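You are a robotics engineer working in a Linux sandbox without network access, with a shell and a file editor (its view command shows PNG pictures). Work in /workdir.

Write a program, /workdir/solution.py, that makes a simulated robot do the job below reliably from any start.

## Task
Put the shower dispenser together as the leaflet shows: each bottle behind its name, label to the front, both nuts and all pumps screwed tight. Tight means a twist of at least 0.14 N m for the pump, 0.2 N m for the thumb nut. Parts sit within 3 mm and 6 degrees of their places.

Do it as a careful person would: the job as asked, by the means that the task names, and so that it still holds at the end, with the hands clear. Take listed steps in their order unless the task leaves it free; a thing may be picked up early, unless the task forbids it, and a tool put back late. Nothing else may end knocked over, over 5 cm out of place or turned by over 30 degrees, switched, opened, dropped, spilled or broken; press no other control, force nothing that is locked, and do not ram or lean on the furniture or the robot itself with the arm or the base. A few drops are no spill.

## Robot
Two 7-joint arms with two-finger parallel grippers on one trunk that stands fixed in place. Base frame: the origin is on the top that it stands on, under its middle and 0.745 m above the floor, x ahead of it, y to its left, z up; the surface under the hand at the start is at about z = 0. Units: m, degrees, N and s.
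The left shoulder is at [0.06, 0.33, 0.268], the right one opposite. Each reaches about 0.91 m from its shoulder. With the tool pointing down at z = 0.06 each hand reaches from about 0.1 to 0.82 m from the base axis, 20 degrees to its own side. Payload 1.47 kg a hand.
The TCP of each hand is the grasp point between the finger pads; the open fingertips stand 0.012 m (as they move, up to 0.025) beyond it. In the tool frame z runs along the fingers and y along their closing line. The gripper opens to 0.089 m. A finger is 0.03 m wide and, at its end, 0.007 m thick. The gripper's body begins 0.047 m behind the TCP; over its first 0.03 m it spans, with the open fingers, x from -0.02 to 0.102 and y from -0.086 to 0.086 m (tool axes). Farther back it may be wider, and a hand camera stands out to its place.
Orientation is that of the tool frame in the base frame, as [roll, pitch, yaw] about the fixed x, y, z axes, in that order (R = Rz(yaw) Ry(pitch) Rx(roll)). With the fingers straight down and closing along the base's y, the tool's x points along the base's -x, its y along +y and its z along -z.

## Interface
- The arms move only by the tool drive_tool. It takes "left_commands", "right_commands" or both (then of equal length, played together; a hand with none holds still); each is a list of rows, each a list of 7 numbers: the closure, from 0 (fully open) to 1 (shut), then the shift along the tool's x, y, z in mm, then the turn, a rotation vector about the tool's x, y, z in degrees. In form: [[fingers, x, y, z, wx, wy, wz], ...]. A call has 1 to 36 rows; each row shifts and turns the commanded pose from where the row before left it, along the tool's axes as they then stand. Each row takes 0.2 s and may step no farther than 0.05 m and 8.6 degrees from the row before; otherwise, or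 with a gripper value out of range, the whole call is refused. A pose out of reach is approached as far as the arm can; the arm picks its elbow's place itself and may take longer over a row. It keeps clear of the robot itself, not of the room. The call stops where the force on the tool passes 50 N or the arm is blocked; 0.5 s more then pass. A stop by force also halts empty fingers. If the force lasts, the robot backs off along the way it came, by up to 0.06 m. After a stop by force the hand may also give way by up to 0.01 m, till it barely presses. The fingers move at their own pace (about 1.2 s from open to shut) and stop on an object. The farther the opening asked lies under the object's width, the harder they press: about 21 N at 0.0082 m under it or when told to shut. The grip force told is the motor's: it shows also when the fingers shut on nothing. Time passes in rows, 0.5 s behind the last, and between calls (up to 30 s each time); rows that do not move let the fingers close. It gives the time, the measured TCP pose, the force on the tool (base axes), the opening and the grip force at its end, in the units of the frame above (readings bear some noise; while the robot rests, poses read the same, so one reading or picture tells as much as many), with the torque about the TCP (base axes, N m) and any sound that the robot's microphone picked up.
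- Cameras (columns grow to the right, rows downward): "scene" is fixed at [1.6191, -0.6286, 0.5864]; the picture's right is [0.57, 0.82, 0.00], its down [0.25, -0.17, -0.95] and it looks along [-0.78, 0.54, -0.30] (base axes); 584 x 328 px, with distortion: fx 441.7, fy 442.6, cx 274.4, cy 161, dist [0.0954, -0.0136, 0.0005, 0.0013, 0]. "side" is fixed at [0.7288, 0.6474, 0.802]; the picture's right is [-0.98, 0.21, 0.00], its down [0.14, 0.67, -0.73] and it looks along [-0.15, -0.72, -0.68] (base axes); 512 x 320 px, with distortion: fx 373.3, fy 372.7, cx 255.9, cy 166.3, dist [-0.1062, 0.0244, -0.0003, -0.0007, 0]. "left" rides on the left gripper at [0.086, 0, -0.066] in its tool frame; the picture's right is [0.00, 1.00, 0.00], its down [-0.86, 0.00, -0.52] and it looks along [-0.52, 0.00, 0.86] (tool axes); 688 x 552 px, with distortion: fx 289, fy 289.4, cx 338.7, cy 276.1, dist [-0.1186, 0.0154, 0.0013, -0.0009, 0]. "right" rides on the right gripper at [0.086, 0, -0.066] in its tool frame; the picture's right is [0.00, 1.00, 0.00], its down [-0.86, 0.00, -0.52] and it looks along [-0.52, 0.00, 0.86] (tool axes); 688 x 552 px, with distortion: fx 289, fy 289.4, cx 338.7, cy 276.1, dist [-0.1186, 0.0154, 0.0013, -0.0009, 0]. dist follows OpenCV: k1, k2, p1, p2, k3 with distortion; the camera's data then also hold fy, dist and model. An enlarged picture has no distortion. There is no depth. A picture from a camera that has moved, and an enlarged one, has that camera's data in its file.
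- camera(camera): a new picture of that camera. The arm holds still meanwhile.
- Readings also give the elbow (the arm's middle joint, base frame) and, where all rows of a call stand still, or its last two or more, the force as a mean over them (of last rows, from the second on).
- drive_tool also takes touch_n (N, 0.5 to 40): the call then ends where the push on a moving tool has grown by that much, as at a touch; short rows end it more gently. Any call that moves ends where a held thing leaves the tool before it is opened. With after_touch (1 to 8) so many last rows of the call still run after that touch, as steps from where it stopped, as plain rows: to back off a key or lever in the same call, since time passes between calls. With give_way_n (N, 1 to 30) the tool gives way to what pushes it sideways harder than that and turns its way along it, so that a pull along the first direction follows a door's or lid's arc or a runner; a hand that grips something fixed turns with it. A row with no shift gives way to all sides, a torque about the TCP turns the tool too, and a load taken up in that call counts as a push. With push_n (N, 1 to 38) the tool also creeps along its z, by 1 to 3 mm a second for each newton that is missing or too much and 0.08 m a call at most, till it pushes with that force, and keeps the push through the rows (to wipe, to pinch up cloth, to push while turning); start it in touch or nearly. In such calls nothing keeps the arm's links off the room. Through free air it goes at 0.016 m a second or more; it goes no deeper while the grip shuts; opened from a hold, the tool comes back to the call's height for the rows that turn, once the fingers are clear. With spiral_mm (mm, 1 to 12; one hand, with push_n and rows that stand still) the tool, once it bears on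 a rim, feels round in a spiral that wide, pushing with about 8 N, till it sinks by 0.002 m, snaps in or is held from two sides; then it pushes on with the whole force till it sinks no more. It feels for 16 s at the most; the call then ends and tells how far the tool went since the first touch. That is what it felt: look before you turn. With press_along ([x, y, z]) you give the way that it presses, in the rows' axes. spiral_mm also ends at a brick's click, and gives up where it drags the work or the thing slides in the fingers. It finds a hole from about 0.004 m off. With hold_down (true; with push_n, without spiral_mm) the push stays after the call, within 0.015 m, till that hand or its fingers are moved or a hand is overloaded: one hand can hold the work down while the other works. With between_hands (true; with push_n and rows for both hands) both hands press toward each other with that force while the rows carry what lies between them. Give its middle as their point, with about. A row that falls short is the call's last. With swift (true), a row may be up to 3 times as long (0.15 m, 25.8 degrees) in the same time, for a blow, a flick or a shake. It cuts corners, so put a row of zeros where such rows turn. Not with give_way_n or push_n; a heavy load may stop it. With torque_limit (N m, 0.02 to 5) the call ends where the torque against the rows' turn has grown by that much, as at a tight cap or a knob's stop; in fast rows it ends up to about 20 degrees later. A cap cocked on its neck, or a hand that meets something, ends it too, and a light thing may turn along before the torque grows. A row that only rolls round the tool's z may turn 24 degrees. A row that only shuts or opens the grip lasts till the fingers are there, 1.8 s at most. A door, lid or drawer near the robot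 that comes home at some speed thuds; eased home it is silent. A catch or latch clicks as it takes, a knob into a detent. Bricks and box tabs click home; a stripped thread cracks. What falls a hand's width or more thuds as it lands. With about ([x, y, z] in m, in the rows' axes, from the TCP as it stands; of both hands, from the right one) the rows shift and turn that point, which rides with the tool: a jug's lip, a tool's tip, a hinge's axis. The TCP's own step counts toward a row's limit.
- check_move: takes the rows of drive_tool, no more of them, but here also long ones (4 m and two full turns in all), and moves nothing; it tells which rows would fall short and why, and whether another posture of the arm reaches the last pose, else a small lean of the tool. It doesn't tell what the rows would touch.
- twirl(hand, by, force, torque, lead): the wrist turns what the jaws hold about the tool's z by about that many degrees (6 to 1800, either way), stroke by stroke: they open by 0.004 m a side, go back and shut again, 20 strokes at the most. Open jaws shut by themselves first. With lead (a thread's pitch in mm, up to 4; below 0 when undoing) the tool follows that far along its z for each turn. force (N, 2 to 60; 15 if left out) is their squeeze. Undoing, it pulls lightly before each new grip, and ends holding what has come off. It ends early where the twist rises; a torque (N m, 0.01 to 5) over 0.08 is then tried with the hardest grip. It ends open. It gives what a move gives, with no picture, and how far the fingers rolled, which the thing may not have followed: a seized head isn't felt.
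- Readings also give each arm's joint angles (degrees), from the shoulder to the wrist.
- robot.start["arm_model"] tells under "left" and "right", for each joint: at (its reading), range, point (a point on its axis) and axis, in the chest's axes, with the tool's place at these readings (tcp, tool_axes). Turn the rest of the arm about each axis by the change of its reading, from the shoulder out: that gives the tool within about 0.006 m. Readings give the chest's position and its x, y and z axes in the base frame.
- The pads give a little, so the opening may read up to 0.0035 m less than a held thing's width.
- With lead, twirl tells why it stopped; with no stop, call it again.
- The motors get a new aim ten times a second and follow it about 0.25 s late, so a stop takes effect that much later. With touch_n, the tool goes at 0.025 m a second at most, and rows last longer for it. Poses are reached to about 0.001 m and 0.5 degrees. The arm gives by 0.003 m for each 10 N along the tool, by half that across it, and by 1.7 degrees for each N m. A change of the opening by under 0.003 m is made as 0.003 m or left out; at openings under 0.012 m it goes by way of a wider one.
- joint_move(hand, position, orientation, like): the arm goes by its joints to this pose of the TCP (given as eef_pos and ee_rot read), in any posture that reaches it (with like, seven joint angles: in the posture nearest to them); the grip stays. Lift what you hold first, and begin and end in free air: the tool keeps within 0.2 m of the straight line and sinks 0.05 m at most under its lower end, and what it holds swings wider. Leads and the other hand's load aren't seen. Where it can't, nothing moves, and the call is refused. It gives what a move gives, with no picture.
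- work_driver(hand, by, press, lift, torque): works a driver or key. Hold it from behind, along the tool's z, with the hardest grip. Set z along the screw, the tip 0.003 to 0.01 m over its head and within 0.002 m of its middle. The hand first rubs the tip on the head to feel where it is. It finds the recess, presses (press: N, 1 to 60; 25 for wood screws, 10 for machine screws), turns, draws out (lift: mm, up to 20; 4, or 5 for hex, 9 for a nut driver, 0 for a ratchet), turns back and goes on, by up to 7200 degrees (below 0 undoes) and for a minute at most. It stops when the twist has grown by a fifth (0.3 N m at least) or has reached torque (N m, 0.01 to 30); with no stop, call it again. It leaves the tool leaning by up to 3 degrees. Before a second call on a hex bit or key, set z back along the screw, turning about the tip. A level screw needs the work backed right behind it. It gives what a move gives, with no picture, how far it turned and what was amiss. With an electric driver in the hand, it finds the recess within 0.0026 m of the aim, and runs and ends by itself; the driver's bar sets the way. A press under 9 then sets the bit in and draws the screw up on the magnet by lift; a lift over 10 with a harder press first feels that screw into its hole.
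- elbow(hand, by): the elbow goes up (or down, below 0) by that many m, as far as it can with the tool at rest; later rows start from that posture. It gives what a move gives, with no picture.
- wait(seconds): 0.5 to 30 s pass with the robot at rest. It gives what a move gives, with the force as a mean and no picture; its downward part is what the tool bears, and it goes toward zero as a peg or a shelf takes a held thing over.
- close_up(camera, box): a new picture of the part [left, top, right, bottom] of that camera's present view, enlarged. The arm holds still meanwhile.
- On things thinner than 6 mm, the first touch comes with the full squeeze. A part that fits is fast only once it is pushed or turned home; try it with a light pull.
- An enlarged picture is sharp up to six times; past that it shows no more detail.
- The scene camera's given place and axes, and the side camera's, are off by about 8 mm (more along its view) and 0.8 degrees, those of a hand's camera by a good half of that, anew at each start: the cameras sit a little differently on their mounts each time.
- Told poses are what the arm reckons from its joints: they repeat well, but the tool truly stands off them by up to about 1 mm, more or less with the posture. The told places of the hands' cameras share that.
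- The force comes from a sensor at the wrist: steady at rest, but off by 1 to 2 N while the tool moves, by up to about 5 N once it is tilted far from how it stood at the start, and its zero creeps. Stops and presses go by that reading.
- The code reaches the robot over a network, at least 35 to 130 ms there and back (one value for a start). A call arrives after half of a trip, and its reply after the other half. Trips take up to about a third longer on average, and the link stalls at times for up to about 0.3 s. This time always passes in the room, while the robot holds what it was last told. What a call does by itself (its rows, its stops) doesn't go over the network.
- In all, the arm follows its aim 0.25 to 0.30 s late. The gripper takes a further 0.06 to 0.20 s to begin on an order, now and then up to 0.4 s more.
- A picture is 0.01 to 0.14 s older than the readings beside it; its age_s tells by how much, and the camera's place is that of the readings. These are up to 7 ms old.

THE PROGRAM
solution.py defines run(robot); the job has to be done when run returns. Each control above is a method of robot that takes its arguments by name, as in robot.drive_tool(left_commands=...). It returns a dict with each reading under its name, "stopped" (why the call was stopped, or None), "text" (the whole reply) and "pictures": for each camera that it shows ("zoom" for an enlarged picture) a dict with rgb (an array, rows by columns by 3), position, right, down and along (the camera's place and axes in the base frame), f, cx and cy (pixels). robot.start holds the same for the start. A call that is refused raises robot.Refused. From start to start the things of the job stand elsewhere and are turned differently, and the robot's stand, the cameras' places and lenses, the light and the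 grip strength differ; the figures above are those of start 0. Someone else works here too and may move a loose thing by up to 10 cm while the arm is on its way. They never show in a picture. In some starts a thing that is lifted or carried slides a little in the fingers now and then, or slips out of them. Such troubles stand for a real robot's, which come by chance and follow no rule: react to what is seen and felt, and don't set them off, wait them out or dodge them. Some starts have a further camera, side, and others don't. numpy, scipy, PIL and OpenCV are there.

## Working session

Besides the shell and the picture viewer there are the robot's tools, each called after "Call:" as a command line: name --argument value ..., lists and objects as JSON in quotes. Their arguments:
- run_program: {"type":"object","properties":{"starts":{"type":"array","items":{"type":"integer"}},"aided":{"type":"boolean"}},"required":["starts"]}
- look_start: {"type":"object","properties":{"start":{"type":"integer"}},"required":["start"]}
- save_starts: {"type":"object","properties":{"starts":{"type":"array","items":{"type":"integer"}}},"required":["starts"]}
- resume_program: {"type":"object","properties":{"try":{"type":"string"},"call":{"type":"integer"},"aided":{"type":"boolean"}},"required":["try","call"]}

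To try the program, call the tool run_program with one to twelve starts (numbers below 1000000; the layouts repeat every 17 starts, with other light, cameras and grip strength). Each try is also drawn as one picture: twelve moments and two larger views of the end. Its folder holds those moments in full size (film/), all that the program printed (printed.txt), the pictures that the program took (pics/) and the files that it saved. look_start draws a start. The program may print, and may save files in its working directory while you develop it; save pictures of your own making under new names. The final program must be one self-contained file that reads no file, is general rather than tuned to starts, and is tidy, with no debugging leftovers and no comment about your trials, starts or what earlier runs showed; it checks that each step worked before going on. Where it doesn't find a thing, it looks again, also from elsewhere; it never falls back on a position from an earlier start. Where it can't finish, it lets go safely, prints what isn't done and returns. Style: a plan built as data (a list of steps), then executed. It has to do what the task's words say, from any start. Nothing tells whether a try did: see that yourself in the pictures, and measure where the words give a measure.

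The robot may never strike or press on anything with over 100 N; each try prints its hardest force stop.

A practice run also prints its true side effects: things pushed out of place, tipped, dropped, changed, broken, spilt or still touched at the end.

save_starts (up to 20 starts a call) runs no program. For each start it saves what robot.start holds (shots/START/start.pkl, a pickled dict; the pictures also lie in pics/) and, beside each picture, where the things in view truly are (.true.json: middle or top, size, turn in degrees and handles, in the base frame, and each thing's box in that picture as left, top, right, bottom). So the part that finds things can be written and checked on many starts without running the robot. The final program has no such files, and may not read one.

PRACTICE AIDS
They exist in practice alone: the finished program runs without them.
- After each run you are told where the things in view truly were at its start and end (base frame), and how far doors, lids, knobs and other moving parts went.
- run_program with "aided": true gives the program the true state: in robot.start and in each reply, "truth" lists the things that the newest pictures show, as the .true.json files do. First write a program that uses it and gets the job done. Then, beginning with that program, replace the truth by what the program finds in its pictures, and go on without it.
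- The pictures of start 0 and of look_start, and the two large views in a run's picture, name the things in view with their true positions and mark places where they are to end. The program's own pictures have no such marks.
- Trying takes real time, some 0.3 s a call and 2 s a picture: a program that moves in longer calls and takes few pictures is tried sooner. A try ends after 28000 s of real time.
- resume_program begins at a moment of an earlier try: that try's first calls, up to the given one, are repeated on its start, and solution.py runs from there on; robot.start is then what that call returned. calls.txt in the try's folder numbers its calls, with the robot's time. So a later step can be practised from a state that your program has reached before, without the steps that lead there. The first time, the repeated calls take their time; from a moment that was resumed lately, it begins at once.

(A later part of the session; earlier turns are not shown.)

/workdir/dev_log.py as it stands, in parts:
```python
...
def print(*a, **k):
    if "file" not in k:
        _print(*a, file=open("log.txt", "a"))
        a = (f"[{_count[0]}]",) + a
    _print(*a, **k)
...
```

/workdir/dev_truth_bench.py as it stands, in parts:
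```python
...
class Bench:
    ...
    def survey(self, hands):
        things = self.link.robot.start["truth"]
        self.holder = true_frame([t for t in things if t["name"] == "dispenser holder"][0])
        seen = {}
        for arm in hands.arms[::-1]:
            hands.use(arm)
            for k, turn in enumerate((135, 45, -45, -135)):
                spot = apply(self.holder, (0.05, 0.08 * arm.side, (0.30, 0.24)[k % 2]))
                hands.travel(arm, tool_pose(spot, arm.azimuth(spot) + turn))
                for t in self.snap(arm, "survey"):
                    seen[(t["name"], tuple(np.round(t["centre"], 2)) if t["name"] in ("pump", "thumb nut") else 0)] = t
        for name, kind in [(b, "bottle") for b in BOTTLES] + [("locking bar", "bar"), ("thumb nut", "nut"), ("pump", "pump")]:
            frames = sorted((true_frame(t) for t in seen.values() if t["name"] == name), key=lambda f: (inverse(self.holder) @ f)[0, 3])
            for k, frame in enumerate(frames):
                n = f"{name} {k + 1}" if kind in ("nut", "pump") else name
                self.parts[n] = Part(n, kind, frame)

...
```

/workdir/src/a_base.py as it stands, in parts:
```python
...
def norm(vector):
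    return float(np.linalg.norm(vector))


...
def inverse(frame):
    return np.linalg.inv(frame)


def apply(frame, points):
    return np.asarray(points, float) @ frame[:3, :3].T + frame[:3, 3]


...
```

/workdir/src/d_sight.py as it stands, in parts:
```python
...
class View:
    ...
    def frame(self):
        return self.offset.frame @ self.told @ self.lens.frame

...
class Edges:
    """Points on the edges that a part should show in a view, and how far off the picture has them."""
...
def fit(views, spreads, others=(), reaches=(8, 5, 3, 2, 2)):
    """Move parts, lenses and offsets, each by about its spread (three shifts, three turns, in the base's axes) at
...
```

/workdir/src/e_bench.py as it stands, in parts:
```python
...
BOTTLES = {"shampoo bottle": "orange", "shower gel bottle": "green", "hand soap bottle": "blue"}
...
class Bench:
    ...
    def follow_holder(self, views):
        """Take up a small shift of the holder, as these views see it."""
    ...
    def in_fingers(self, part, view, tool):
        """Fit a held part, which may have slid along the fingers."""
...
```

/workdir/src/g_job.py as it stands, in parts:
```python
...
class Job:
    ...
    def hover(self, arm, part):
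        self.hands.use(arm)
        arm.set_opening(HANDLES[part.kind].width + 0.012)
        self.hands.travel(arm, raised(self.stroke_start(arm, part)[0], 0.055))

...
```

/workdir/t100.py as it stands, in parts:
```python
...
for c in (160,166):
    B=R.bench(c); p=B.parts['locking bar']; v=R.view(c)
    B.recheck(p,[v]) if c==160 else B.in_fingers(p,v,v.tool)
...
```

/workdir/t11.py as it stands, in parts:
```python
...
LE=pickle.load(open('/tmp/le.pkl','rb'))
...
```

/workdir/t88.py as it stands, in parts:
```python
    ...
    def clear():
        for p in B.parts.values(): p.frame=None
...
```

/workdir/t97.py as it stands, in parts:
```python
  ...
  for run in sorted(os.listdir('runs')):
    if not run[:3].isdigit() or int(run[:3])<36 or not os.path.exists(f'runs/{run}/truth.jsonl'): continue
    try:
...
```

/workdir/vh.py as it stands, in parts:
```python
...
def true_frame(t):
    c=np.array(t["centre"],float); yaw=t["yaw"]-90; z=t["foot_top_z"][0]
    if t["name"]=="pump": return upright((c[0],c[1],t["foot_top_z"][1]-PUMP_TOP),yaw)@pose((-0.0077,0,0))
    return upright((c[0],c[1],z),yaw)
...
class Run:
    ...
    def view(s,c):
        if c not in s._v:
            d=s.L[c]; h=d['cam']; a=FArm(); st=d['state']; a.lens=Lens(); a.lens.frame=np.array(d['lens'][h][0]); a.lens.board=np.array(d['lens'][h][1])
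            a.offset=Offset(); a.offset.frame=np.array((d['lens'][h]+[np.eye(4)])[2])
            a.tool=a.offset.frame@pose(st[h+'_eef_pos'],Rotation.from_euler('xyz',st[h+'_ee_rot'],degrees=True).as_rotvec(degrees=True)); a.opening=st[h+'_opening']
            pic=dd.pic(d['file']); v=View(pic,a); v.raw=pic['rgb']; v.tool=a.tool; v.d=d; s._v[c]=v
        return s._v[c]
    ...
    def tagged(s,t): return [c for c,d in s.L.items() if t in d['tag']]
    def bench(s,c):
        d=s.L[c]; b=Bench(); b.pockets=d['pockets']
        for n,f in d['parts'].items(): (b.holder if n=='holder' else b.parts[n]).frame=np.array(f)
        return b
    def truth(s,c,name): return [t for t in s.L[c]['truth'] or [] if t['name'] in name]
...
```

```bash
cd /workdir && cat > t102.py <<'E'
from t39 import *
rows=[]
for run in sorted(os.listdir('runs')):
    if not run[:3].isdigit() or int(run[:3])<36 or not os.path.exists(f'runs/{run}/truth.jsonl'): continue
    R=Run(run); name='locking bar'
    cs=[c for c in R.tagged('look_at_load<seat') if .04<R.L[c]['state'][R.L[c]['cam']+'_opening']<.047]
    if not cs or not R.truth(cs[0],name): continue
    c=cs[0]; h=max(k for k in R.tagged('take') if k<c); B=R.bench(c); p=B.parts[name]; v=R.view(c); B.in_fingers(p,v,v.tool)
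    H0=B.holder.frame; rot=H0[:2,:2].T
    th=[t for k in R.L if k<=c for t in R.truth(k,'dispenser holder')][-1]
    e0=rot@((true_frame(R.truth(c,name)[0])-p.frame)[:2,3]-(np.array(th['centre'][:2])-H0[:2,3]))*1000
    B1=R.bench(h)
    try: B1.follow_holder([R.view(h)])
    except Setback: print('setback')
    e1=e0+rot@(B1.holder.frame-H0)[:2,3]*1000
    b=min((B.parts[n] for n in BOTTLES),key=lambda b:norm(b.frame[:2,3]-v.frame[:2,3])); neck=replace(b,kind='neck')
    m=fit([v],{neck:(.002,.002,.0005,0,0,0)},[],reaches=(8,6,4,3,2))[neck]; e2=e0+rot@(neck.frame-b.frame)[:2,3]*1000
    rows.append(np.r_[e0,e1,e2])
    if max(norm(e0),norm(e1),norm(e2))>1.7: print(run,R.L[c]['cam'][0],e0,e1,e2,round(m,2))
np.set_printoptions(precision=2); A=np.array(rows); print(len(A),A.mean(0),np.sqrt((A**2).mean(0)))
E
python3 t102.py
```

```text
036_start19 l [ 0.7 -0. ] [-1.5 -0.1] [ 1.3 -1.3] 0.28
036_start23 r [-1.4 -1.1] [-2.8 -0.8] [-1.5 -0.1] 0.25
036_start32 l [ 2.1 -0. ] [-1.5 -0. ] [-0.4 -0.1] 0.54
036_start4 r [-1.4 -0.3] [-2.4 -0.1] [0.1 0.6] 0.42
043_start63 r [-0.6  0.2] [-2.  -0.2] [-1.4  0.7] 0.28
043_start64 r [-0.2  0.2] [ 0.2 -0.2] [0.2 1.8] 0.31
043_start67 r [-1.1 -0.3] [-2.5 -0.4] [-0.9 -0.1] 0.47
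043_start69 l [-0.5 -1. ] [-1.9 -0.4] [-0.8 -0.2] 0.49
043_start78 l [-0.8  0. ] [-0.4  0.7] [ 1.1 -1.4] 0.34
044_start63 r [-1.   0.1] [-1.7 -0.4] [-1.5  0.3] 0.35
044_start71 r [-1.4  0.2] [-1.2  0. ] [0.1 2.4] 0.29
044_start8 r [-1.6 -0. ] [-0.9  0.2] [-1.8  0.4] 0.23
045_start107 l [0.1 0.7] [-2.4  1.4] [ 0.8 -0.8] 0.26
045_start108 r [-1.2 -1.5] [-3.9 -1. ] [-1.8  0.1] 0.47
045_start115 r [-1.3 -0. ] [-2.5  0. ] [-1.8  2.3] 0.35
046_start108 r [-1.9 -1.1] [-3.4 -1.7] [-2.4  1.2] 0.14
046_start109 r [0.  0.3] [-1.8  0.1] [0.1 1.1] 0.23
046_start112 r [-0.6 -0.2] [-2.4 -0.7] [-1.3  0.3] 0.3
046_start114 r [-1.1 -1.1] [-3.  -0.4] [-0.6 -0.3] 0.28
046_start60 l [-0.5 -1.9] [ 0.1 -1.4] [ 0.7 -1.4] 0.14
047_start86 l [-0.8 -0.5] [-0.8  0.5] [-1.7  1. ] 0.23
047_start87 l [-0.1  0.4] [-2.4  0. ] [ 0.2 -1.9] 0.31
047_start90 l [ 0.3 -0.3] [ 0.1 -0.4] [-1.4 -1.5] 0.36
047_start91 r [-1.8  0.2] [-2.7  0.1] [-2.4  0.1] 0.35
047_start96 r [-1.  -0.6] [-2.6 -0.4] [-1.6  0.1] 0.42
047_start97 r [-0.4 -1.1] [-1.7 -0.9] [-1.1 -0.3] 0.44
047_start99 r [-0.8  0.2] [ 0.3 -0.7] [-1.7  1.1] 0.32
049_start11 r [-1.8  0.4] [-0.7  0.5] [-2.   0.8] 0.32
049_start122 r [-1.2  0. ] [-2.6  0.2] [0.  0.9] 0.38
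049_start131 r [-1.7 -0.8] [-2.7 -0.6] [-1.9 -0.3] 0.45
049_start29 r [-0.9 -1.1] [-1.8 -0.8] [-1.5 -1.4] 0.38
049_start48 r [-0.5  0.8] [-1.4  0.4] [1.2 1.4] 0.25
049_start56 l [-0.3  0.7] [-1.7  0.7] [1.  0.8] 0.33
050_start39 l [-1.4  0.4] [-2.1  0.5] [-1.6  0.5] 0.41
050_start41 r [-1.1 -0.6] [-2.1 -0. ] [ 0.3 -0.6] 0.15
050_start42 r [-0.8  1.5] [0.5 1.3] [1.4 1.7] 0.3
050_start65 r [-1.1  0.2] [-2.1 -0.1] [-1.7  0.3] 0.35
050_start74 r [-1. -0.] [-2.2 -0.3] [-2.   0.6] 0.53
050_start83 r [ 0.7 -1.1] [-1.7 -0.6] [-0.8 -1. ] 0.46
051_start43 l [-0.4 -2.4] [ 0.4 -2.8] [ 1.7 -1.3] 0.35
051_start45 r [-1.   0.7] [-0.6  0.7] [-1.5  1.2] 0.3
051_start68 r [-0.7 -0.2] [-2.2 -0.3] [-0.2  2.3] 0.34
051_start74 r [-1.8 -0.2] [-2.4 -0.8] [-1.4  0.9] 0.28
52 [-0.7  -0.17 -1.52 -0.14 -0.61  0.26] [1.02 0.76 1.87 0.73 1.29 1.04]
```

```bash
cd /workdir && cat > t103.py <<'E'
from t39 import *
import collections
D=collections.defaultdict(list); E0=[]
runs=[r for r in sorted(os.listdir('runs')) if r[:3] in('046','048','049')]
for run in runs:
    R=Run(run); c0=R.tagged('take')[0]; H=R.bench(c0).holder.frame; T=LE[int(run.split('start')[1])%17][0]; E0.append(err(H,T))
    for c,d in R.L.items():
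        if 'zoom' in d['cams'] or c>260: continue
        d['lens']=R.L[c0]['lens']; B=R.bench(max(c,c0)); B.holder.frame=H; v=R.view(c); e=Edges(v,B.holder,B.known,4); R._v.clear()
        if not len(e.points): continue
        mm=e.miss/np.linalg.norm(e.rates[B.holder][:,:3],axis=1)*1000; x,y,z=e.points.T; eye=apply(inverse(H),v.frame[:3,3])
        for name,sel in (('front',(x>.04)&(abs(y)<.13)),('back',(x<-.04)&(abs(y)<.13)),('end+',(y>.136)&(abs(x)<.04)),('end-',(y<-.136)&(abs(x)<.04)),('pocket',z>.03)):
            for lv,s2 in (('low',z<.006),('top',z>=.006)):
                s=sel&s2&(e.weight>.5)
                if s.sum()>5: D[name,lv,'high' if eye[2]>.34 else 'near'].append(np.median(mm[s]))
np.set_printoptions(precision=2); print(np.mean(E0,0),np.std(E0,0))
for k in sorted(D): print(k,len(D[k]),round(np.median(D[k]),2),round(np.std(D[k]),2))
E
python3 t103.py
```

```text
[-0.11  0.02 -0.17  0.   -0.    0.01] [0.29 0.43 0.22 0.   0.   0.05]
('back', 'low', 'high') 152 -0.36 0.49
('back', 'low', 'near') 32 -0.56 0.41
('back', 'top', 'high') 266 -0.18 0.31
('back', 'top', 'near') 272 -0.16 0.46
('end+', 'low', 'high') 122 -0.79 0.7
('end+', 'low', 'near') 57 -0.67 0.8
('end+', 'top', 'high') 262 0.04 0.36
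('end+', 'top', 'near') 299 -0.26 0.33
('end-', 'low', 'high') 113 -0.78 0.77
('end-', 'low', 'near') 92 -0.95 0.65
('end-', 'top', 'high') 258 -0.01 0.96
('end-', 'top', 'near') 288 0.05 0.36
('front', 'low', 'high') 202 -0.63 0.39
('front', 'low', 'near') 391 -0.54 0.59
('front', 'top', 'high') 246 -0.09 0.34
('front', 'top', 'near') 81 -0.01 0.39
('pocket', 'top', 'high') 84 0.01 0.38
('pocket', 'top', 'near') 136 0.21 0.59
```

```bash
cd /workdir && ls && wc -l src/*.py && cat build.sh
```

```text
ba0.py
build.sh
c004.npy
dd.py
dev_bar.py
dev_behind.py
dev_drop.py
dev_exp1.py
dev_exp2.py
dev_exp3.py
dev_exp4.py
dev_log.py
dev_nopump.py
dev_noscrew.py
dev_nuttest.py
dev_rack.py
dev_stage.py
dev_truth_bench.py
e10.py
e11.py
e12.py
e13.py
e14.py
e15.py
e16.py
e17.py
e18.py
e19.py
e2.py
e20.py
e21.py
e22.py
e23.py
e24.py
e25.py
e3.py
e5.py
e6.py
e7.py
e8.py
e9.py
ed1.py
falls.py
fk.py
lg.sh
lib0.py
lib1.py
m1.py
m2.py
m3.py
mock.py
mont.py
off.py
pics
runs
shots
solution.py
src
src_v1
src_v10
src_v11
src_v2
src_v3
src_v4
src_v5
src_v6
src_v7
src_v8
src_v9
st1.py
start0
t1.py
t10.py
t100.py
t101.py
t102.py
t103.py
t11.py
t12.py
t13.py
t14.py
t15.py
t16.py
t17.py
t18.py
t19.py
t2.py
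t20.py
t21.py
t22.py
t23.py
t24.py
t25.py
t26.py
t3.py
t30.py
t31.py
t32.py
t33.py
t34.py
t35.py
t36.py
t37.py
t38.py
t39.py
t4.py
t40.py
t41.py
t42.py
t43.py
t44.py
t45.py
t46.py
t5.py
t50.py
t51.py
t52.py
t53.py
t54.py
t55.py
t6.py
t60.py
t61.py
t62.py
t63.py
t64.py
t65.py
t66.py
t67.py
t68.py
t69.py
t7.py
t70.py
t71.py
t72.py
t73.py
t74.py
t75.py
t76.py
t77.py
t78.py
t79.py
t8.py
t80.py
t81.py
t82.py
t83.py
t84.py
t85.py
t86.py
t87.py
t88.py
t9.py
t90.py
t91.py
t92.py
t93.py
t94.py
t95.py
t96.py
t97.py
t98.py
t99.py
truth_tab.py
v
vh.py
   137 src/a_base.py
   211 src/b_arm.py
    93 src/c_space.py
   376 src/d_sight.py
   406 src/e_bench.py
   511 src/f_hands.py
   307 src/g_job.py
  2041 total
#!/bin/bash
cd /workdir; cat src/[a-g]_*.py "$@" > solution.py; python3 -c "import ast;ast.parse(open('solution.py').read())"; python3 -m pyflakes solution.py 2>/dev/null; wc -l solution.py
```

```bash
cd /workdir && cp -r src src_v12 && cat src/a_base.py src/b_arm.py src/c_space.py
```

```text
"""Assemble the shower dispenser: three bottles, the locking bar, two thumb nuts, three pumps.

Poses are 4x4 matrices in the base frame. A part's frame has its origin under the middle of its
foot, z up and x toward its front (name plates, label, nozzle). Lengths in m, angles in degrees.
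"""
from contextlib import suppress
from dataclasses import dataclass, replace
from functools import cache
from itertools import cycle, islice, permutations, product

import cv2
import numpy as np
from scipy.spatial import ConvexHull
from scipy.spatial.transform import Rotation

# ---------------------------------------------------------------- dimensions of the kit

BOARD_TOP = 0.009
BASE_HALF, BASE_TOP = (0.045, 0.140), 0.012
POCKET_YS, POCKET_HALF, POCKET_TOP = (-0.07, 0.0, 0.07), 0.031, 0.037
POST_YS, POST_RADIUS, POST_TOP, STUD_TOP = (-0.122, 0.122), 0.007, 0.117, 0.136
BOTTLE_HALF, BOTTLE_SHOULDER, BOTTLE_TOP = 0.025, 0.105, 0.131
NECK_RADIUS, MOUTH_RADIUS = 0.012, 0.0095
BAR_HALF, BAR_THICK, BAR_REST = (0.022, 0.137), 0.006, 0.012
NUT_RADIUS, NUT_HEIGHT = 0.0123, 0.016
COLLAR_RADIUS, COLLAR_HEIGHT, HEAD_RADIUS, PUMP_TOP = 0.016, 0.016, 0.0113, 0.040
NOZZLE_REACH, BARREL_RADIUS, TUBE_RADIUS, TUBE_LENGTH = 0.032, 0.0057, 0.003, 0.100
RACK_HALF, RACK_ENDS, RACK_SHELF, RACK_TOP = 0.021, (-0.118, 0.118), 0.036, 0.112
COLLAR_SEAT = 0.1192
LEAFLET_HALF, LEAFLET_HEIGHT, LEAFLET_LEAN = 0.21, 0.30, 30


@dataclass(frozen=True)
class Thread:
    """Its pitch, the turn from its start until it is tight, the twist to feel, and the last pull after that."""
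    pitch: float
    travel: float
    twist: float
    last_pull: int

    @property
    def depth(self):
        return self.pitch * self.travel / 360


THREADS = {"nut": Thread(0.001, 2160, 0.22, 75), "pump": Thread(0.003, 714, 0.17, 9)}

# ---------------------------------------------------------------- the robot

FULL_OPENING = 0.0888
SHOULDER = {"left": np.array([0.06, 0.33, 0.268]), "right": np.array([0.06, -0.33, 0.268])}
UPPER_ARM, FOREARM, WRIST_OFFSET, HAND_LENGTH = 0.298, 0.351, 0.076, 0.247
CAMERA = np.array([0.086, 0.0, -0.066])
WRIST_RANGE = 150
UP = np.array([0.0, 0.0, 1.0])
SIX_WAYS = np.vstack([np.eye(3), -np.eye(3)])
DOWN = np.diag([1.0, -1.0, -1.0, 1.0])


class Setback(Exception):
    """A step did not work out this time; it may be tried again."""


class Refusal(Setback):
    """The robot turned a call down, so nothing has moved."""


def wrap(angle):
    return (angle + 180) % 360 - 180


def norm(vector):
    return float(np.linalg.norm(vector))


def pose(position=(0, 0, 0), turn=(0, 0, 0)):
    """Pose from a position and a rotation vector."""
    out = np.eye(4)
    out[:3, :3] = cv2.Rodrigues(np.radians(np.array(turn, float)))[0]
    out[:3, 3] = position
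    return out


def upright(position, yaw):
    return pose(position, (0, 0, yaw))


def raised(frame, height):
    return pose(UP * height) @ frame


def inverse(frame):
    return np.linalg.inv(frame)


def apply(frame, points):
    return np.asarray(points, float) @ frame[:3, :3].T + frame[:3, 3]


def turn_of(frame):
    return Rotation.from_matrix(frame[:3, :3]).as_rotvec(degrees=True)


def heading(frame):
    """Turn about the vertical that is left when the tilt is taken out."""
    return float(np.degrees(np.arctan2(frame[1, 0] - frame[0, 1], frame[0, 0] + frame[1, 1])))


def bearing(vector):
    return float(np.degrees(np.arctan2(vector[1], vector[0])))


def tilt(frame):
    return float(np.degrees(np.arccos(np.clip(frame[2, 2], -1, 1))))


def tool_pose(position, yaw, lean=(0, 0, 0)):
    """Fingers down, the camera toward yaw, then leant about the tool's own axes."""
    return upright(position, yaw) @ DOWN @ pose(turn=lean)


def tool_yaw(tool):
    return heading(tool @ DOWN)


def tool_lean(tool):
    return turn_of(inverse(tool_pose((0, 0, 0), tool_yaw(tool))) @ tool)


def leant(tool):
    return tilt(tool @ DOWN)


def fingertip_reach(opening):
    """How far the fingertips stand beyond the TCP; the linkage swings on an arc."""
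    return -0.0308 + np.sqrt(0.055 ** 2 - ((opening - 0.018) / 2) ** 2)


# ---------------------------------------------------------------- moving

class Link:
    """The connection to the robot, with its latest readings."""

    def __init__(self, robot):
        self.robot = robot
        self.state = dict(robot.start)

    def act(self, control, **arguments):
        try:
            reply = getattr(self.robot, control)(**arguments)
        except self.robot.Refused as refusal:
            raise Refusal(f"{control} was refused: {refusal}") from None
        self.state.update(reply)
        return reply


class Offset:
    """How far a tool truly stands from where its arm reckons it to be."""

    def __init__(self):
        self.frame = np.eye(4)


class Arm:
    def __init__(self, link, name):
        self.link, self.name = link, name
        self.side = 1 if name == "left" else -1
        self.closure = 0.0
        self.offset, self.lens = Offset(), Lens()
        self.aim = self.tool

    def read(self, key):
        return np.array(self.link.state[f"{self.name}_{key}"], float)

    @property
    def tool(self):
        turn = Rotation.from_euler("xyz", self.read("ee_rot"), degrees=True)
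        return pose(self.position, turn.as_rotvec(degrees=True))

    @property
    def position(self):
        return apply(self.offset.frame, self.read("eef_pos"))

    @property
    def opening(self):
        return float(self.read("opening"))

    def azimuth(self, position):
        """The tool's yaw at which the last joint is in the middle of its range."""
        return bearing(position - SHOULDER[self.name])

    def wrist_turn(self, tool):
        return wrap(tool_yaw(tool) - self.azimuth(tool[:3, 3]))

    @property
    def yaw(self):
        """The aimed yaw, counted on past a half turn as the last joint counts it."""
        rough = self.azimuth(self.position) + self.side * self.read("joint angles")[6]
        return rough + wrap(tool_yaw(self.aim) - rough)

    def wrist(self, tool):
        """The way from the shoulder to the middle of the wrist."""
        axis = tool[:3, 2]
        flange = tool[:3, 3] - HAND_LENGTH * axis - SHOULDER[self.name]
        outward = flange * (1, 1, 0) - (flange[:2] @ axis[:2]) * axis
        return flange - WRIST_OFFSET * outward / norm(outward)

    def spare_reach(self, tool):
        wrist = self.wrist(tool)
        return min(UPPER_ARM + FOREARM - 0.009 - norm(wrist), norm(wrist[:2]) - 0.10 + min(wrist[2], 0))

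    def elbow(self, tool):
        """The way from the shoulder to the elbow when that is as high as it goes."""
        wrist = self.wrist(tool)
        way = wrist / norm(wrist)
        above = (UP - way[2] * way) / np.sqrt(1 - way[2] ** 2)
        out = (UPPER_ARM ** 2 - FOREARM ** 2 + norm(wrist) ** 2) / (2 * norm(wrist))
        return out * way + np.sqrt(max(0, UPPER_ARM ** 2 - out ** 2)) * above

    def upper_arm_axis(self, tool):
        return SHOULDER[self.name] + np.outer((0.45, 0.6, 0.8), self.elbow(tool))

    def forearm_points(self, tool):
        """The outline of the elbow and the forearm."""
        girth = np.linspace(0.085, 0.055, 8)[:, None, None] * SIX_WAYS
        return (SHOULDER[self.name] + np.linspace(self.elbow(tool), self.wrist(tool), 8)[:, None] + girth).reshape(-1, 3)

    def reaches(self, tool):
        return self.spare_reach(tool) > 0 and abs(self.wrist_turn(tool)) <= WRIST_RANGE

    def run(self, control, **arguments):
        """Call a control that leaves the aim where the tool is."""
        reply = self.link.act(control, **arguments)
        self.aim = self.tool
        return reply

    def drive(self, rows, **options):
        """Play rows of [shift in m, turn]; returns why they were stopped, or None."""
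        for first in range(0, len(rows), 36):
            part = np.array(rows[first:first + 36], float)
            commands = [[self.closure, *(row[:3] * 1000).tolist(), *row[3:].tolist()] for row in part]
            aim = self.aim
            stopped = self.run("drive_tool", **{f"{self.name}_commands": commands}, **options)["stopped"]
            if stopped:
                return stopped
            for row in part:
                aim = aim @ pose(row[:3], row[3:])
            # The readings scatter about the aim, so they correct it only in part.
            slip = inverse(self.aim) @ aim
            if norm(slip[:3, 3]) < 0.002 and norm(turn_of(slip)) < 1:
                self.aim = self.aim @ pose(0.7 * slip[:3, 3], 0.7 * turn_of(slip))
        return None

    def detour(self, first, last):
        """A waypoint that keeps a wide swing from passing close to the shoulder."""
        ends = [tool[:2, 3] - SHOULDER[self.name][:2] for tool in (first, last)]
        middle = (ends[0] + ends[1]) / 2
        radius = min(map(norm, ends))
        if norm(middle) > min(radius, 0.33) - 0.01:
            return []
        spot = np.r_[SHOULDER[self.name][:2] + middle * radius / norm(middle), first[2, 3]]
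        turn = (self.wrist_turn(first) + self.wrist_turn(last)) / 2
        return [tool_pose(spot, self.azimuth(spot) + turn, (tool_lean(first) + tool_lean(last)) / 2)]

    def within_reach(self, tool):
        """The pose, drawn in toward the shoulder as far as the arm needs."""
        inward = upright((0, 0, 0), self.azimuth(tool[:3, 3]))[:3, 0] * -0.01
        for _ in range(15):
            if self.spare_reach(tool) > 0.003 or norm(tool[:2, 3] - SHOULDER[self.name][:2]) < 0.4:
                break
            tool = pose(inward) @ tool
        return tool

    def sweep(self, targets, start, speed=0.1, spin=60, yaw=None):
        """Poses a row apart along straight legs; the wrist takes the way round that its range allows."""
        poses, here, yaw_here = [], start, self.yaw
        for target in targets:
            yaw_there = self.azimuth(target[:3, 3]) + self.wrist_turn(target) if yaw is None else yaw
            if abs(wrap(yaw_there - yaw_here)) < 20 and abs(self.wrist_turn(target)) > WRIST_RANGE:
                yaw_there = yaw_here + wrap(yaw_there - yaw_here)
            before = np.r_[here[:3, 3], yaw_here, tool_lean(here)]
            change = np.r_[target[:3, 3], yaw_there, tool_lean(target)] - before
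            angle = abs(change[3]) + norm(change[4:])
            count = int(np.ceil(max(norm(change[:3]) / speed, angle / spin) / 0.2 - 1e-4))
            weights = np.r_[0.5, np.ones(count - 1), 0.5] if count > 1 else np.ones(count)
            for share in np.cumsum(weights) / weights.sum():
                values = before + share * change
                poses.append(tool_pose(values[:3], values[3], values[4:]))
            here, yaw_here = target, yaw_there
        return poses

    def rows_through(self, targets, speed, spin, yaw=None):
        poses = [self.aim, *self.sweep(targets, self.aim, speed, spin, yaw)]
        steps = [inverse(here) @ there for here, there in zip(poses, poses[1:])]
        return [np.r_[step[:3, 3], turn_of(step)] for step in steps]

    def move(self, *targets, speed=0.2, yaw=None, brisk=False):
        """Move through free air and make sure of arriving."""
        rows = self.rows_through(targets, speed, 90 if brisk else 42, yaw)
        stopped = self.drive(rows + [np.zeros(6)] * (2 if brisk else 1), **({"swift": True} if brisk else {}))
        if not stopped and not self.stands_at(targets[-1]):
            stopped = self.drive([np.zeros(6)] * 2) or norm(self.read("contact_force")) > 8 and "it met something"
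        if not stopped and not self.stands_at(targets[-1]):
            stopped = self.drive(self.rows_through(targets[-1:], 0.05, 20, yaw) + [np.zeros(6)] * 2)
        if stopped or not self.stands_at(targets[-1]):
            raise Setback(f"the {self.name} hand did not arrive ({stopped or 'out of reach'})")

    def stands_at(self, target):
        miss = inverse(target) @ self.tool
        return norm(miss[:3, 3]) < 0.003 and norm(turn_of(miss)) < 2

    def approach(self, target, touch, speed=0.025):
        """Move slowly until something is touched; tells whether it was."""
        return self.drive(self.rows_through([target], speed, 20), touch_n=touch) is not None

    def look(self, at=None, zoom=1):
        """A picture of the hand's camera, enlarged round a point if asked."""
        view = View(self.link.act("camera", camera=self.name)["pictures"][self.name], self)
        if zoom == 1:
            return view
        size = np.array(view.rgb.shape[1::-1])
        half = size / zoom / 2
        middle = np.clip(view.pixels(at), half, size - half)
        box = [int(edge) for edge in (*(middle - half), *(middle + half))]
        return View(self.link.act("close_up", camera=self.name, box=box)["pictures"]["zoom"], self)

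    def set_opening(self, opening):
        """Have the fingers go to this opening during the next move."""
        self.closure = float(np.clip(1 - opening / FULL_OPENING, 0, 1))

    def grip(self, opening=0.0):
        self.set_opening(opening)
        self.drive([np.zeros(6)])

    def swing(self, tool):
        """Go by the joints, into the posture that has the elbow up over the line from the shoulder to the wrist."""
        like = [-self.side * bearing(self.wrist(tool)), 10, 0, 90, 0, 80, self.side * self.wrist_turn(tool)]
        told = inverse(self.offset.frame) @ tool
        self.run("joint_move", hand=self.name, position=told[:3, 3].tolist(), like=[float(angle) for angle in like],
                 orientation=Rotation.from_matrix(tool[:3, :3]).as_euler("xyz", degrees=True).tolist())
        if leant(tool) > 25:
            with suppress(Setback):
                self.run("elbow", hand=self.name, by=0.2)

    @property
    def strayed(self):
        """Whether the elbow has swung aside or the wrist has flipped."""
        return bool((np.abs(self.read("joint angles")[[2, 4]]) > (25, 90)).any())


# ---------------------------------------------------------------- free space

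def block(low, high, spacing=0.01):
    """Points over the faces of a box."""
    axes = [np.linspace(a, b, max(2, int(np.ceil(abs(b - a) / spacing)) + 1)) for a, b in zip(low, high)]
    points = np.array(list(product(*axes)))
    return points[(np.isclose(points, low) | np.isclose(points, high)).any(axis=1)]


def ring(radius, z, count=24):
    angle = np.linspace(0, 2 * np.pi, count, endpoint=False)
    return np.c_[radius * np.cos(angle), radius * np.sin(angle), np.full(count, z)]


def hand_pieces(opening):
    """The fingers, their links and the hand's body, as clouds of points in the tool frame."""
    inner, tip = opening / 2, fingertip_reach(opening)
    knuckle = np.array([0, np.interp(opening, [0, 0.045, 0.089], [0.055, 0.071, 0.087]),
                        np.interp(opening, [0, 0.045, 0.089], [-0.041, -0.047, -0.069])])
    link = np.linspace([0, inner + 0.016, tip - 0.042], knuckle, 9)
    root = np.linspace([0, inner + 0.003, tip - 0.042], [0, 0.015, -0.06], 9)
    finger = [np.vstack([block((-0.016, inner, tip - 0.04), (0.016, inner + 0.007, tip)),
                         block((-0.010, inner + 0.007, tip - 0.04), (0.010, inner + 0.013, tip - 0.01))]),
              np.vstack([bar + (x, 0, 0) for bar in (link, root) for x in np.linspace(-0.011, 0.011, 5)])]
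    round_slice = np.sign(ring(1, 0, 32)) * np.abs(ring(1, 0, 32)) ** 0.6
    body = [round_slice * (np.interp(z, [-0.145, -0.047], [0.036, 0.024]), 0.051, 0) + (0, 0, z)
            for z in np.linspace(-0.145, -0.047, 8)]
    return [*finger, *[piece * (1, -1, 1) for piece in finger],
            np.vstack([*body, block((-0.02, -0.04, -0.048), (0.02, 0.04, -0.047), 0.006)])]


def hand_points(opening):
    """The outline of the hand, with its plug, camera and wrist."""
    return np.vstack([*hand_pieces(opening), block((-0.02, -0.049, -0.048), (0.026, 0.049, -0.047), 0.012),
                      block((-0.056, -0.018, -0.119), (-0.033, 0.018, -0.081), 0.013),
                      block((0.074, -0.014, -0.097), (0.109, 0.014, -0.062), 0.007),
                      np.linspace((0.036, 0, -0.118), (0.08, 0, -0.087), 6),
                      ring(0.052, -0.16), ring(0.05, -0.20), ring(0.06, -0.24), ring(0.07, -0.30)])


def fingertips(opening):
    sides = [side * (opening / 2 + thickness) for side in (-1, 1) for thickness in (0, 0.007)]
    return np.array([(x, y, fingertip_reach(opening)) for x, y in product((-0.015, 0, 0.015), sides)])


class Box:
    def __init__(self, frame, low, high):
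        low, high = np.array(low, float), np.array(high, float)
        middle = frame @ pose((low + high) / 2)
        self.into, self.half = inverse(middle), (high - low) / 2
        extent = np.abs(middle[:3, :3]) @ self.half
        self.low, self.high = middle[:3, 3] - extent, middle[:3, 3] + extent

    def distance(self, points):
        beyond = np.abs(apply(self.into, points)) - self.half
        return np.linalg.norm(np.maximum(beyond, 0), axis=1) + np.minimum(beyond.max(axis=1), 0)


def clearance(points, boxes, enough=0.02):
    """The least distance from the points to the boxes, below zero where one is inside."""
    low, high = points.min(axis=0) - enough, points.max(axis=0) + enough
    near = [box for box in boxes if (box.low < high).all() and (box.high > low).all()]
    return min([enough] + [float(box.distance(points).min()) for box in near])


SOLIDS = {
    "bottle": [((-BOTTLE_HALF, -BOTTLE_HALF, 0), (BOTTLE_HALF, BOTTLE_HALF, BOTTLE_SHOULDER)),
               ((-NECK_RADIUS, -NECK_RADIUS, BOTTLE_SHOULDER), (NECK_RADIUS, NECK_RADIUS, BOTTLE_TOP))],
    "bar": [((-BAR_HALF[0], -BAR_HALF[1], 0), (BAR_HALF[0], BAR_HALF[1], BAR_THICK))],
    "nut": [((-0.011, -0.011, 0), (0.011, 0.011, NUT_HEIGHT))],
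    "pump": [((-0.015, -0.015, 0), (0.015, 0.015, COLLAR_HEIGHT)),
             ((-0.011, -0.011, COLLAR_HEIGHT), (0.011, 0.011, PUMP_TOP)),
             ((0, -0.004, 0.032), (NOZZLE_REACH, 0.004, 0.038)),
             ((-0.003, -0.003, -TUBE_LENGTH), (0.003, 0.003, 0))],
    "holder": [((-BASE_HALF[0], -BASE_HALF[1], 0), (BASE_HALF[0], BASE_HALF[1], BASE_TOP)),
               ((-POCKET_HALF, -0.101, 0), (POCKET_HALF, 0.101, POCKET_TOP)),
               *[((-POST_RADIUS, y - POST_RADIUS, 0), (POST_RADIUS, y + POST_RADIUS, POST_TOP)) for y in POST_YS],
               *[((-0.003, y - 0.003, 0), (0.003, y + 0.003, STUD_TOP)) for y in POST_YS]],
    "leaflet": [((-0.17, -LEAFLET_HALF - 0.01, -0.1), (0.01, LEAFLET_HALF + 0.01, LEAFLET_HEIGHT + 0.005))],
    "bar rest": [((-0.026, y - 0.007, -BAR_REST), (0.026, y + 0.007, 0)) for y in (-0.035, 0.035)],
    "rack": [((-RACK_HALF, RACK_ENDS[0], RACK_SHELF - 0.006), (RACK_HALF, RACK_ENDS[1], RACK_TOP)),
             *[((-RACK_HALF, y - 0.012 * (y > 0), 0), (RACK_HALF, y + 0.012 * (y < 0), RACK_TOP)) for y in RACK_ENDS]],
}


def solids(kind, frame):
    return [Box(frame, low, high) for low, high in SOLIDS[kind]]


def outline(kind):
    return np.vstack([block(low, high, 0.015) for low, high in SOLIDS[kind]])
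```

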